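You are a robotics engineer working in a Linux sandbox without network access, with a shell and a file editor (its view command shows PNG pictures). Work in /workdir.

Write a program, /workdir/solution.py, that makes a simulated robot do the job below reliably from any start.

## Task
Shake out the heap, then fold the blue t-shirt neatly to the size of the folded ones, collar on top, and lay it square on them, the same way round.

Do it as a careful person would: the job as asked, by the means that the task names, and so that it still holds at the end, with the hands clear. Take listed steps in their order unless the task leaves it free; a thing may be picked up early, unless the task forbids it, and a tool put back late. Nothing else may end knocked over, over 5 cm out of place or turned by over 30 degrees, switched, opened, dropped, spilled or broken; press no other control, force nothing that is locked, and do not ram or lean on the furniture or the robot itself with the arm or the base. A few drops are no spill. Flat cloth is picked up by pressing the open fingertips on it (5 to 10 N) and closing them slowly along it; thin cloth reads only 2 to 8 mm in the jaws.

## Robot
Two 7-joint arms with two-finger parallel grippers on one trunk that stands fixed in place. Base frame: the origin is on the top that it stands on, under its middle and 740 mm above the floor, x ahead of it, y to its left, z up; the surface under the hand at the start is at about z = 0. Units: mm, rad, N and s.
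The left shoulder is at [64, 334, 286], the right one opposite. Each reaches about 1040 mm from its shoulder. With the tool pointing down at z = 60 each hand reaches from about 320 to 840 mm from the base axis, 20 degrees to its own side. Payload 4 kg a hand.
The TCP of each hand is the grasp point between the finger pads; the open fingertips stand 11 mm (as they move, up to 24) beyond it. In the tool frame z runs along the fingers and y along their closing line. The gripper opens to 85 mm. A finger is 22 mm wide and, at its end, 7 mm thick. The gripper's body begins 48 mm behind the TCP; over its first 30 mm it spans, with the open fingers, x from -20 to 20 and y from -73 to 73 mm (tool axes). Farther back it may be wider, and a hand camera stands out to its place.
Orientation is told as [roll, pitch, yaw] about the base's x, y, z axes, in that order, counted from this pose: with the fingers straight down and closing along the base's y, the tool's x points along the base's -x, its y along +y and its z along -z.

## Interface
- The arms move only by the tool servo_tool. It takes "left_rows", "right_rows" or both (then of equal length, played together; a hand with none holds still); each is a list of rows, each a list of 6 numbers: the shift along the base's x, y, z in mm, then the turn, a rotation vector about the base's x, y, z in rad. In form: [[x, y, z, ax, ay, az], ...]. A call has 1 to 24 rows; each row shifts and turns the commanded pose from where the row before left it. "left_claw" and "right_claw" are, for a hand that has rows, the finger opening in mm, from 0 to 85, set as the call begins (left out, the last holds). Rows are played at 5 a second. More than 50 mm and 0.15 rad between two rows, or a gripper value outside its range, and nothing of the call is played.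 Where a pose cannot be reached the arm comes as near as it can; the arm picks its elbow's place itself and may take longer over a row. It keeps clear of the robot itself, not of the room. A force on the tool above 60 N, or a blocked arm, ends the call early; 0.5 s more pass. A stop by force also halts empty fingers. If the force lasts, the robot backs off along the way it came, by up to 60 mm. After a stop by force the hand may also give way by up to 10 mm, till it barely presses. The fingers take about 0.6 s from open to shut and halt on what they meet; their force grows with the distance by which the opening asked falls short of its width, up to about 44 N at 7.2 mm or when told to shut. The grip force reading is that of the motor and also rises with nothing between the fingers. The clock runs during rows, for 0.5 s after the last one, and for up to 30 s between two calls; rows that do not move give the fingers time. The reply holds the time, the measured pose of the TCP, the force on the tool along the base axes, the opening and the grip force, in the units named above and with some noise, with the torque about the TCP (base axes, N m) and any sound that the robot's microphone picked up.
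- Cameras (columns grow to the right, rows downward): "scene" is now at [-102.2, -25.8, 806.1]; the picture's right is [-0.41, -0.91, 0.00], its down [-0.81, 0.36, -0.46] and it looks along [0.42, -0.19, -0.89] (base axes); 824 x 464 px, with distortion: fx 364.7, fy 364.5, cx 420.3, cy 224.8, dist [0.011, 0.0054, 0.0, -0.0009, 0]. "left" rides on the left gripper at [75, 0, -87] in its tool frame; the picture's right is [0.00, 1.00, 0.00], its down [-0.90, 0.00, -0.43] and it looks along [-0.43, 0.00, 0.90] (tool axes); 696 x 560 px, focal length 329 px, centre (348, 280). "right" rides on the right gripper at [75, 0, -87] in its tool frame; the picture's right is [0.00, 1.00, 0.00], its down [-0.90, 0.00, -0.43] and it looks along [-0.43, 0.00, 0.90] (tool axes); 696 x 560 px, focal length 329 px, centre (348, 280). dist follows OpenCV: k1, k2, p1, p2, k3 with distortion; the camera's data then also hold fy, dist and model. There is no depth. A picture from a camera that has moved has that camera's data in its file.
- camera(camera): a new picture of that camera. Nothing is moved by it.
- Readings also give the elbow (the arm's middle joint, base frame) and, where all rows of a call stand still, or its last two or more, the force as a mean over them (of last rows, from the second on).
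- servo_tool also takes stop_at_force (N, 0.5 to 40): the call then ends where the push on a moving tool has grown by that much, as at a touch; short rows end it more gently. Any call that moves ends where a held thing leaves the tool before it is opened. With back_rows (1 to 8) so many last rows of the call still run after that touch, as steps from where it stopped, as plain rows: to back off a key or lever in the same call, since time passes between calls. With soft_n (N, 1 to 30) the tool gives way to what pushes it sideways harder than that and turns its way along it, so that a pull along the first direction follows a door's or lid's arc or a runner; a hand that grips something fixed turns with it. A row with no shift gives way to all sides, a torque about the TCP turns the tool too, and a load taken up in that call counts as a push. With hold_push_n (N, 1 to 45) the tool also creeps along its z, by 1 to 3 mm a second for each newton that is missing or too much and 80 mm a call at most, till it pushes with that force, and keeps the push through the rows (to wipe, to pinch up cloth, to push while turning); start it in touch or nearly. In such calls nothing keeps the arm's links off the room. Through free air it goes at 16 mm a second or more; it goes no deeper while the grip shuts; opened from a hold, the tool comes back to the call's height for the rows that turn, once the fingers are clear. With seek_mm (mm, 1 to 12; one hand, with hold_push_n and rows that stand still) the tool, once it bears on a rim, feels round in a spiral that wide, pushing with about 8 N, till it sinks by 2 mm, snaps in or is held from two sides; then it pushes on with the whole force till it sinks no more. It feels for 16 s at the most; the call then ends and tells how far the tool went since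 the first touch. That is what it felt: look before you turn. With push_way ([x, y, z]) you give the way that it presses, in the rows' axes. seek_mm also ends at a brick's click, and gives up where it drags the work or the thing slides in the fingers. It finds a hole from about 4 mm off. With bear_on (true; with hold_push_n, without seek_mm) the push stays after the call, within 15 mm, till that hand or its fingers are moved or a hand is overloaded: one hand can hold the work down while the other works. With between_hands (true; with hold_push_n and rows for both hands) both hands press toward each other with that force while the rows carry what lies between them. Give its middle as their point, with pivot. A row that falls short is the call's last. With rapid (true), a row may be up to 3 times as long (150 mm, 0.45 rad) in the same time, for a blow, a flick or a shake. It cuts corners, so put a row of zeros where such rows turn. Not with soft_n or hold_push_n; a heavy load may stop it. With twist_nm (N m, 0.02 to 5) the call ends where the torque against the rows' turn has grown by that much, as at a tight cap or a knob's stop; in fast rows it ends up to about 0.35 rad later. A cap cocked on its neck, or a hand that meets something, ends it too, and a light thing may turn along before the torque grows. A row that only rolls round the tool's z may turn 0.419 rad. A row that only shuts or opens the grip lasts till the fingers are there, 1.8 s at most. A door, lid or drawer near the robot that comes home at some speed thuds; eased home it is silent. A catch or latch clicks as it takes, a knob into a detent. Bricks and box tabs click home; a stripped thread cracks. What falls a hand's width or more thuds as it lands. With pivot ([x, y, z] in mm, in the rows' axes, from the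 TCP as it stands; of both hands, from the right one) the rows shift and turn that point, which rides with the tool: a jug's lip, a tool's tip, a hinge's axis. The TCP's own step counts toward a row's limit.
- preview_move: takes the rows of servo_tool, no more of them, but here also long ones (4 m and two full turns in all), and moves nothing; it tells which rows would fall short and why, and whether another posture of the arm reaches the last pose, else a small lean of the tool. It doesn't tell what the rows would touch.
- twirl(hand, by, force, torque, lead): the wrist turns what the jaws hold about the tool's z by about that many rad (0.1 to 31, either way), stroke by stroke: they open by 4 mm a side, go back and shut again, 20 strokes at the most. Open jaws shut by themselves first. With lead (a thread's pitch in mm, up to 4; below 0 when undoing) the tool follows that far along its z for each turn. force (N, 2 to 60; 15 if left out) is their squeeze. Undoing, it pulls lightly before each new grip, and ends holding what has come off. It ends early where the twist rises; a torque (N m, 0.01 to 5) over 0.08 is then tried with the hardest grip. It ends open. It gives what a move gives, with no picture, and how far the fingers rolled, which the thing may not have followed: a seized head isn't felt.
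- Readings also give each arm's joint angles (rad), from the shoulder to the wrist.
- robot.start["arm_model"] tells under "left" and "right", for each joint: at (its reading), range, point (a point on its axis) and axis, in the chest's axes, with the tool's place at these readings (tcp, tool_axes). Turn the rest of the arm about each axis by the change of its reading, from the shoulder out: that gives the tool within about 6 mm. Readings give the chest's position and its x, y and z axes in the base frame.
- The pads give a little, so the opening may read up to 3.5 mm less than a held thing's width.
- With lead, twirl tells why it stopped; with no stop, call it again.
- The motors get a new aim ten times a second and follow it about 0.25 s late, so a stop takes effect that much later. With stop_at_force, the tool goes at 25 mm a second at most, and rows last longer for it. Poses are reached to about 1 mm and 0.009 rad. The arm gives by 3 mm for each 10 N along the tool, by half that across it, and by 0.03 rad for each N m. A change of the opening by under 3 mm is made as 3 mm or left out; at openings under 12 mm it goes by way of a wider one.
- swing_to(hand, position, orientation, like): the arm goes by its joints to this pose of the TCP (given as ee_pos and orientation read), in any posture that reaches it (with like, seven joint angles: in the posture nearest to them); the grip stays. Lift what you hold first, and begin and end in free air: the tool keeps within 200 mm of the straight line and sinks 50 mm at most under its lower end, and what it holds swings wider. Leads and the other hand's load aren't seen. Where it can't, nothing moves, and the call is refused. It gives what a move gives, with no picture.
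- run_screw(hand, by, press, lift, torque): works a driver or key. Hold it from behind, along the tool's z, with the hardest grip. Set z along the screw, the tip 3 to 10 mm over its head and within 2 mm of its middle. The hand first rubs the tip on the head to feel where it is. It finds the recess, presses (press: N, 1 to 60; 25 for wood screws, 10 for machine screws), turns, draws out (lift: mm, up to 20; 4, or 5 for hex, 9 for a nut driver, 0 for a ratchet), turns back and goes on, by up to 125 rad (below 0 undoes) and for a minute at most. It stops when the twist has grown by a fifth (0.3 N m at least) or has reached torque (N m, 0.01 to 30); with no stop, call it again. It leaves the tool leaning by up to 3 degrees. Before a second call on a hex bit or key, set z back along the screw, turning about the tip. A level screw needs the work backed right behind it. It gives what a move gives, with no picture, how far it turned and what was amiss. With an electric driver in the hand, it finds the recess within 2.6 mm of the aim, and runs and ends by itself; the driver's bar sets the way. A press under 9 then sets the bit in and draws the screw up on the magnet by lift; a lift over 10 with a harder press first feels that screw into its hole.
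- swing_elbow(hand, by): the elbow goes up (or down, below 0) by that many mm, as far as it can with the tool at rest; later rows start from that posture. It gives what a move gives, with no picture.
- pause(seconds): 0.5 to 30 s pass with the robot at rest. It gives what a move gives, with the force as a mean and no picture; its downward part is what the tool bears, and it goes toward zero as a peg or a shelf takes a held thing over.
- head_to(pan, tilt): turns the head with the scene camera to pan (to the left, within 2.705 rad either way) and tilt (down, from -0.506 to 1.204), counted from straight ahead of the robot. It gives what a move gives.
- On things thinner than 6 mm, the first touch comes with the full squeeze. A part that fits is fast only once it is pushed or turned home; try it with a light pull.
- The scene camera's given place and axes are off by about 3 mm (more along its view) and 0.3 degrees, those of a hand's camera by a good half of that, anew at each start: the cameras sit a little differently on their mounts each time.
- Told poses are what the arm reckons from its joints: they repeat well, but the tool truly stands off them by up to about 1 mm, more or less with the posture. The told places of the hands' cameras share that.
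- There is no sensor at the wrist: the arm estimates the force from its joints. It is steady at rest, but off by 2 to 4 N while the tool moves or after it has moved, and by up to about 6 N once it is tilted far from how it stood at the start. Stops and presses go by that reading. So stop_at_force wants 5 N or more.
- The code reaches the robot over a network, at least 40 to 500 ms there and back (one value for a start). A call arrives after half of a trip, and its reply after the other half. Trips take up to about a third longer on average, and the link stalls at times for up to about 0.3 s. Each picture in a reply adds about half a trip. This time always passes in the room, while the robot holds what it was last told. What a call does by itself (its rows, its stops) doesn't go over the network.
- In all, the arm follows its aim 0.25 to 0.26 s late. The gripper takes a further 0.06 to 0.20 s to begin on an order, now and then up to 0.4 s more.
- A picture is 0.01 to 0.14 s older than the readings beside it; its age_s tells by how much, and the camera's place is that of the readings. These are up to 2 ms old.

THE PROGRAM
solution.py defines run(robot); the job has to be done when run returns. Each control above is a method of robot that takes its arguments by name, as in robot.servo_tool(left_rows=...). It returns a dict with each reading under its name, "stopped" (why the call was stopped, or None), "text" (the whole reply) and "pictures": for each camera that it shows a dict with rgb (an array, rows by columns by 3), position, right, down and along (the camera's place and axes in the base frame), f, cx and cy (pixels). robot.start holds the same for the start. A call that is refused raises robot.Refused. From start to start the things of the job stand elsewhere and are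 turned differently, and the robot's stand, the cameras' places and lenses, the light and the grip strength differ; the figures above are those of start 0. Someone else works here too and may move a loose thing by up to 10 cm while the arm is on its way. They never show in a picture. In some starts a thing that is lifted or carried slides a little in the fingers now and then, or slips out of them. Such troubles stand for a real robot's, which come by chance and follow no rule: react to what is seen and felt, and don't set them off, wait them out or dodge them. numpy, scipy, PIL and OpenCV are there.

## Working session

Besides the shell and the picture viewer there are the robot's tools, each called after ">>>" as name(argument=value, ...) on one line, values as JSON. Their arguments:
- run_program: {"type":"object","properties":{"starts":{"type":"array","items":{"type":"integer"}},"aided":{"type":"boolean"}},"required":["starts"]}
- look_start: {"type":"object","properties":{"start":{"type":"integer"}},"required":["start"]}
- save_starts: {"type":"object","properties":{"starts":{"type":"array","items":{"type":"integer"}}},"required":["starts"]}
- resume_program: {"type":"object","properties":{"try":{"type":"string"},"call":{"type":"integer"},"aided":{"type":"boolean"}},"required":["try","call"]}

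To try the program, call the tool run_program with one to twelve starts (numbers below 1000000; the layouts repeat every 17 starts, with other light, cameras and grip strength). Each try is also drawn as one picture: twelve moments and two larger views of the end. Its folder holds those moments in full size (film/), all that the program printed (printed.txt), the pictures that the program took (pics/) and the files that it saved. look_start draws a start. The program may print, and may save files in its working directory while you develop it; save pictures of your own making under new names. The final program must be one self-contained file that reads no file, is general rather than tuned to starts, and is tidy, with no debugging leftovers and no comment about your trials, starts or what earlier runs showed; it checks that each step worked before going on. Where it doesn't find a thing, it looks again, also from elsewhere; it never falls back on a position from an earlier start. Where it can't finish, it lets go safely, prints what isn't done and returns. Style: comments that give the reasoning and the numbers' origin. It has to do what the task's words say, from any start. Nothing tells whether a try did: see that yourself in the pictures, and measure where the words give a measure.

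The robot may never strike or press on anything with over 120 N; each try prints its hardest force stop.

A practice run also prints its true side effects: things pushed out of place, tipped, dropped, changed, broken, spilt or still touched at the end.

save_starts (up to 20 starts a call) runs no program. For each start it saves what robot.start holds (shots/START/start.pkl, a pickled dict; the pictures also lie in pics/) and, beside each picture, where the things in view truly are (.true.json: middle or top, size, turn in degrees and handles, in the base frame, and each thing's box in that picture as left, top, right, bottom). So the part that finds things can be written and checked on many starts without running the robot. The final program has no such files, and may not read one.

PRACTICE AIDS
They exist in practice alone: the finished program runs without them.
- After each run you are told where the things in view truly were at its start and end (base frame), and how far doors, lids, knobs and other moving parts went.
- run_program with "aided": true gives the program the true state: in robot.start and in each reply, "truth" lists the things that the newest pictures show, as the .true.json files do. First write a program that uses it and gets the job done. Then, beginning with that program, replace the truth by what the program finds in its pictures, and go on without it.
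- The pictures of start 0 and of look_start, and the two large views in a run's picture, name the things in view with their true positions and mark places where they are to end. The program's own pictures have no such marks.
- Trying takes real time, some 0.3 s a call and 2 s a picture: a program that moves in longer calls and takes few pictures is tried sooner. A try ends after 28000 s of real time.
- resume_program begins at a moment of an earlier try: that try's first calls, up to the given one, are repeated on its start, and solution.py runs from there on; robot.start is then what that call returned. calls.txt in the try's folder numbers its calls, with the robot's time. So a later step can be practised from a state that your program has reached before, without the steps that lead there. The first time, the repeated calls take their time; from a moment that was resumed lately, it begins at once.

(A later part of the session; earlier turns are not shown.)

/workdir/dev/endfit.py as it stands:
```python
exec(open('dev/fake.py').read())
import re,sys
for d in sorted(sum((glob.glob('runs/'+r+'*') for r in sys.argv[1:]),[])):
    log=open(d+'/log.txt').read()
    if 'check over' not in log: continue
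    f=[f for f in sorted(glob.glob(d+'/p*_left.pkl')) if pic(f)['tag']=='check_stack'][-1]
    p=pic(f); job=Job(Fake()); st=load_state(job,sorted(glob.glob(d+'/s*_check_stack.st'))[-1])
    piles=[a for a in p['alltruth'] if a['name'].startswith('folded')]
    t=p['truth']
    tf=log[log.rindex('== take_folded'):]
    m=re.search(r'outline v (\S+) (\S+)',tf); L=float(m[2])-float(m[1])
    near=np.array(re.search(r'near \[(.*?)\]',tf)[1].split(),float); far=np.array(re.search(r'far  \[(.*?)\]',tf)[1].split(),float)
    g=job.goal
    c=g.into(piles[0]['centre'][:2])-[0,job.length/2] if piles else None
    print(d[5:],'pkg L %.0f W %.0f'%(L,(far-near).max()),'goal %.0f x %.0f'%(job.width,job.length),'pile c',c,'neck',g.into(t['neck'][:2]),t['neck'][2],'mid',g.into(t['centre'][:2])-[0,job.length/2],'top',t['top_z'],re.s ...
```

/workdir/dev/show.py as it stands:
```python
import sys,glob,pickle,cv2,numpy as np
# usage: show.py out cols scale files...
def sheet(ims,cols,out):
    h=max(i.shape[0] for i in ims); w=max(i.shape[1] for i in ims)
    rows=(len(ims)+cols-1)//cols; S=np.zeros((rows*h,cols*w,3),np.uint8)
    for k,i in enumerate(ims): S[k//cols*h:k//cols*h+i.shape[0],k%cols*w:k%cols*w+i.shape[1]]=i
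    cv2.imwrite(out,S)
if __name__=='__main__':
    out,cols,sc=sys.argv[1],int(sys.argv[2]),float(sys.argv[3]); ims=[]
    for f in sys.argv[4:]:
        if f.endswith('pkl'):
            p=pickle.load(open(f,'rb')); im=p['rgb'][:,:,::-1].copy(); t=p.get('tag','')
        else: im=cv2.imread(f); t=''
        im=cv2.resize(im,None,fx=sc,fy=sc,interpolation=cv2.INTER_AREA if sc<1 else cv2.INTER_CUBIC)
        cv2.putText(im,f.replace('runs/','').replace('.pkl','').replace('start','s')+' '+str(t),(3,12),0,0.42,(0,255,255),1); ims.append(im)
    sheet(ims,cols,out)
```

```bash
cd /workdir && BOX=140,600,-460,130 Z=6 GAIN=1.5 python3 dev/top.py /tmp/a.png 3 1.0 runs/038_start99/p155_scene.pkl runs/038_start99/p159_scene.pkl runs/038_start99/p169_left.pkl runs/038_start104/p084_scene.pkl runs/038_start104/p088_scene.pkl runs/038_start104/p098_left.pkl; grep -A3 "outline" runs/038_start99/log.txt runs/038_start104/log.txt | cut -c1-220
```

```text
runs/038_start99/log.txt:outline v 9.0 493.0 
runs/038_start99/log.txt-   near [ -80.  -86.  -93.  -95.  -97.  -97.  -99. -101.  -99.  -99.  -99.  -99.  -97.  -97.  -93.  -91.  -92.  -90.  -86.  -84.  -80.  -76.  -70.] 
runs/038_start99/log.txt-   far  [ 80.  86.  89.  95.  99. 105. 107. 107. 105.  97.  95.  95.  91.  87.  87.  87.  84.  76.  80.  80.  82.  80.  30.]
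runs/038_start99/log.txt-Starting again: the sides did not fold straight (484 by 100 to 208 mm).
--
runs/038_start104/log.txt:outline v 9.0 491.0 
runs/038_start104/log.txt-   near [ -78.  -87.  -93.  -95.  -97.  -97.  -99.  -99. -101. -103. -102. -104. -104. -102. -102. -102. -100. -100.  -98.  -95.  -93.  -91.  -87.] 
runs/038_start104/log.txt-   far  [ 98. 105. 103. 103. 103. 105. 105. 105. 103. 103. 102.  98.  94.  86.  84.  82.  80.  72.  72.  75.  75.  73.  17.]
runs/038_start104/log.txt-Starting again: the sides did not fold straight (482 by 104 to 206 mm).
--
runs/038_start104/log.txt:outline v 10.0 488.0 
runs/038_start104/log.txt-   near [ -84.  -88.  -92.  -92.  -95.  -97.  -99.  -99.  -98.  -98. -100. -100. -101.  -99.  -97.  -97.  -94.  -92.  -90.  -88.  -85.  -81.] 
runs/038_start104/log.txt-   far  [88. 92. 92. 94. 93. 93. 95. 95. 96. 96. 96. 94. 93. 91. 91. 91. 90. 90. 88. 86. 79. 79.]
runs/038_start104/log.txt-neck -4
--
runs/038_start104/log.txt:outline v -16.0 225.0 
runs/038_start104/log.txt-   near [ -79.  -83.  -87.  -90.  -94.  -98. -100. -106. -110. -112.] 
runs/038_start104/log.txt-   far  [83. 91. 93. 95. 94. 96. 94. 94. 94. 94.]
runs/038_start104/log.txt-== measure_pile @274 []
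```

View /tmp/a.png

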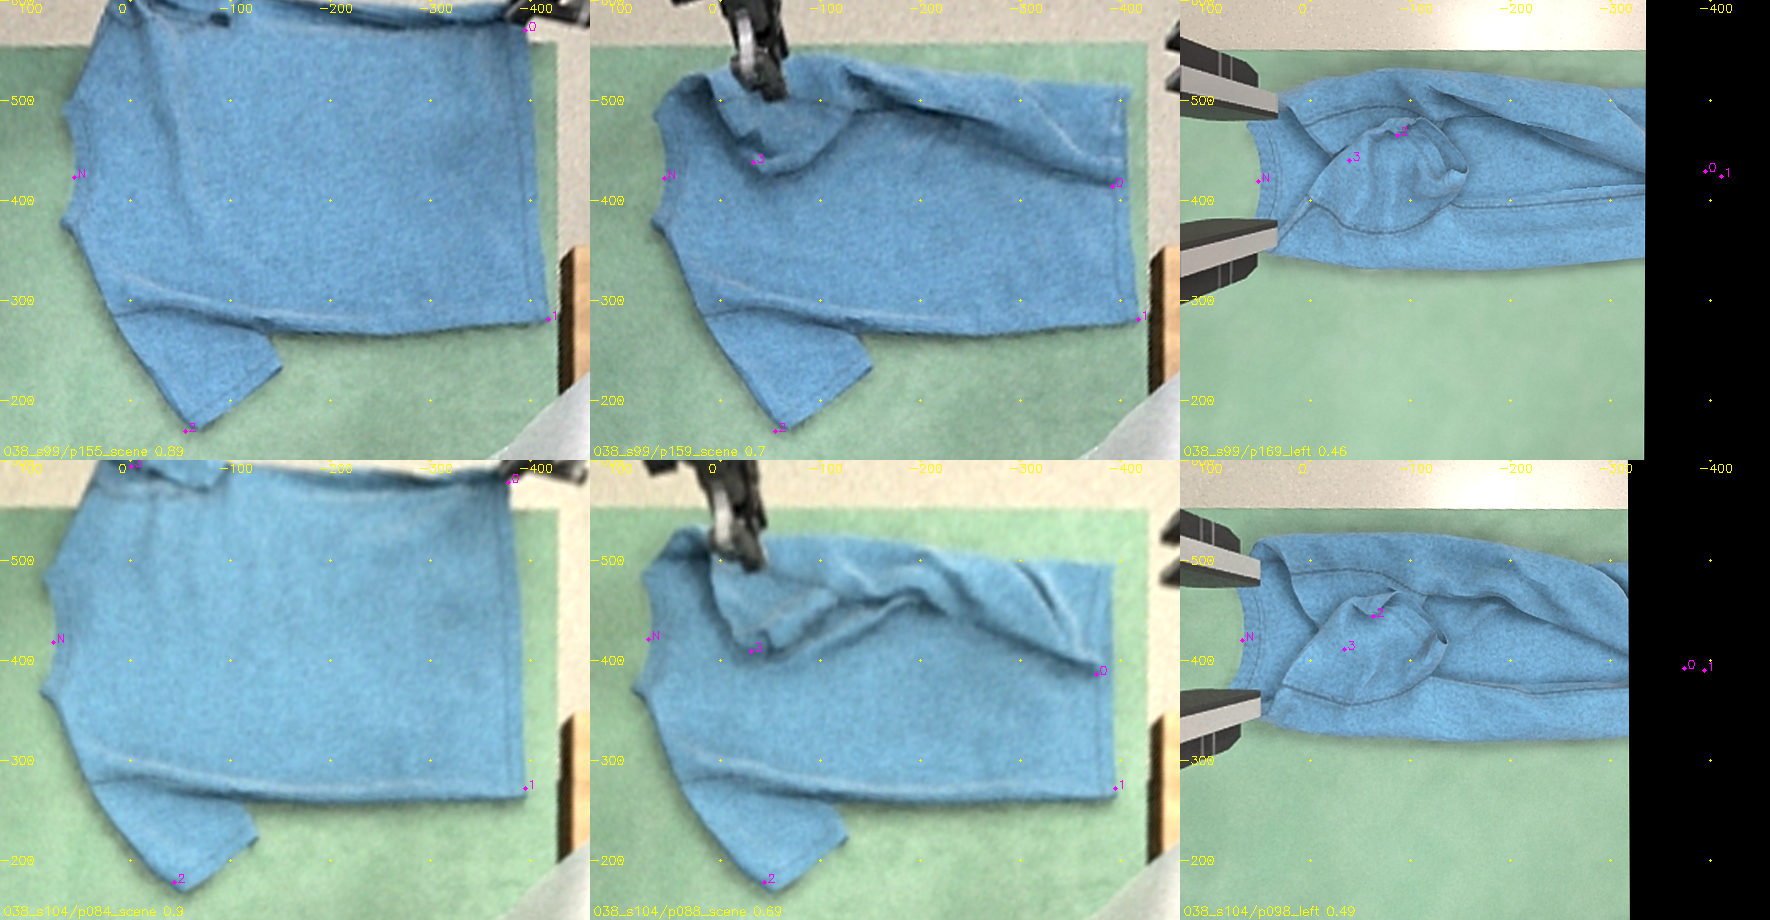

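```bash
cd /workdir && python3 dev/endfit.py 037 038 2>&1 | cut -c1-220; grep -h "^neck" runs/038*/log.txt | tr '\n' ' '; echo; for d in runs/038* runs/037*; do awk '/== fold_half/{f=1} /^neck/{if(f){printf "%s ", $2; f=0}}' $d/log.txt; done
```

```text
037_start85 pkg L 234 W 194 goal 216 x 241 pile c [0.6 4.4] neck [18.2  1.2] 41.0 mid [3.5 4.8] top 84.0 over [-1.4  0.3 -0.3  9.9] print off [ -8.1 -28. ] 848
037_start86 pkg L 248 W 194 goal 214 x 241 pile c [-0.4  5.1] neck [7.4 0.6] 34.0 mid [-0.4  5.1] top 81.0 over [ 0.8 -0.6  6.5  5.3] print off [-10.2 -32.9] 809
037_start88 pkg L 236 W 192 goal 212 x 242 pile c [-0.  5.] neck [23. -1.] 34.0 mid [-1.  4.] top 79.0 over [10.  8. 14.  4.] print off [  2.6 -23.6] 8288.0
037_start90 pkg L 236 W 193 goal 214 x 241 pile c [-1.6  9.7] neck [45.3  0.8] 20.0 mid [10.6  3.8] top 84.0 over [-7.4 10.3  2.8 10.7] print off [ 25. -25.] 8428.
037_start93 pkg L 239 W 202 goal 215 x 242 pile c [-0.   5.3] neck [10.6 -3.3] 34.0 mid [6.5 3.5] top 80.0 over [-2.   9.4  8.2  5. ] print off [  7.6 -28.6] 820
037_start95 pkg L 245 W 196 goal 214 x 240 pile c [3.1 6.7] neck [17.3 -5.9] 31.0 mid [0.2 3.5] top 81.0 over [ 3.2  9.4 19.3  1.1] print off [  0.6 -30.3] 810
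038_start100 pkg L 240 W 214 goal 214 x 241 pile c [-2.1  2.7] neck [30.7 -4. ] 38.0 mid [-1.2  5.5] top 81.0 over [17.7 16.6 10.1  8. ] print off [ 13.2 -24.3] 768
038_start101 pkg L 230 W 202 goal 215 x 241 pile c [-1.4  5.4] neck [22.4 16.4] 43.0 mid [ 2.2 14.9] top 86.0 over [-5.7  1.  -1.4  9.4] print off [  4.6 -18.5] 812
038_start102 pkg L 231 W 205 goal 213 x 242 pile c [-4.3 10.5] neck [7.1 8.6] 40.0 mid [-1.3 11. ] top 78.0 over [ 1.3 15.4  5.2  6.9] print off [ -5.4 -22. ] 788
038_start103 pkg L 241 W 214 goal 214 x 240 pile c [ 0.9 -2.3] neck [11.2  0.8] 43.0 mid [-3.3  6.2] top 79.0 over [26.4 15.7  9.7 11.1] print off [ -8.  -17.4] 790
038_start104 pkg L 241 W 206 goal 214 x 242 pile c [0.  5.9] neck [ 7.6 11.6] 44.0 mid [-3.  16.2] top 82.0 over [12.5  1.6 -0.4 13.1] print off [  0.6 -17.6] 844
038_start105 pkg L 244 W 200 goal 212 x 246 pile c [-2.  3.] neck [8. 8.] 43.0 mid [ 6. 19.] top 86.0 over [ 4.  8. -2. 14.] print off [ -5.1 -23.4] 8488.0
038_start106 pkg L 236 W 200 goal 214 x 241 pile c [-0.4 -0.5] neck [15.3  8.7] 43.0 mid [2.6 9.2] top 80.0 over [1.2 5.6 1.6 7.9] print off [  4.7 -20.8] 8000.0
038_start107 pkg L 236 W 201 goal 213 x 242 pile c [-0.6  4.3] neck [ 10.6 -12.1] 28.0 mid [0.2 5.5] top 77.0 over [13.7  4.3 16.  11.3] print off [  4.9 -25.1] 836
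038_start108 pkg L 247 W 224 goal 215 x 241 pile c [2.9 0.9] neck [0.5 0.8] 43.0 mid [-7.8 10.5] top 82.0 over [20.5  7.6  5.4 11.7] print off [-17.4 -16. ] 791
038_start97 pkg L 240 W 207 goal 213 x 241 pile c [-1.2  4.3] neck [18.2 -1.6] 40.0 mid [-0.5 13.3] top 80.0 over [ 1.   5.1  8.1 10.1] print off [  2.1 -18. ] 744
038_start98 pkg L 232 W 215 goal 212 x 238 pile c [1. 7.] neck [22. 15.] 44.0 mid [1. 9.] top 86.0 over [12. 12. -2.  8.] print off [ 9.7 -8.1] 7884.0
neck -34 neck 2 neck -6 neck -4 neck -14 neck -50 neck -2 neck 10 neck 6 neck -6 neck -50 neck -24 neck 0 neck -2 neck 2 neck 50 neck 8 neck -8 neck -10 neck -2 neck 14 neck 4 neck 6 neck -50 neck -22 neck -4 neck 4 neck -4 neck -50 neck 40 neck -4 neck -2 neck -18 neck -12 neck -12 neck 2 neck 28 neck -2 neck 0 neck 0 neck -10 neck -50 neck 24 neck 4 neck -26 neck -24 neck -2 neck 48 neck -20 neck -14 neck -12 neck 2 neck 32 neck -6 neck -6 neck -4 neck -12 neck -50 neck -50 neck -50 neck -50 neck -50 neck 42 neck -50 neck -12 neck -8 neck 28 neck 16 neck 18 neck -16 neck 36 neck 10 neck 12 
-14 -6 2 -2 -50 -4 2 -10 -2 2 -12 -16 
```

```bash
cd /workdir && cp -r src dev/src_v10b && dev/res.sh 038_start97 038_start101 038_start105 038_start107
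```

```text
(no output)
```

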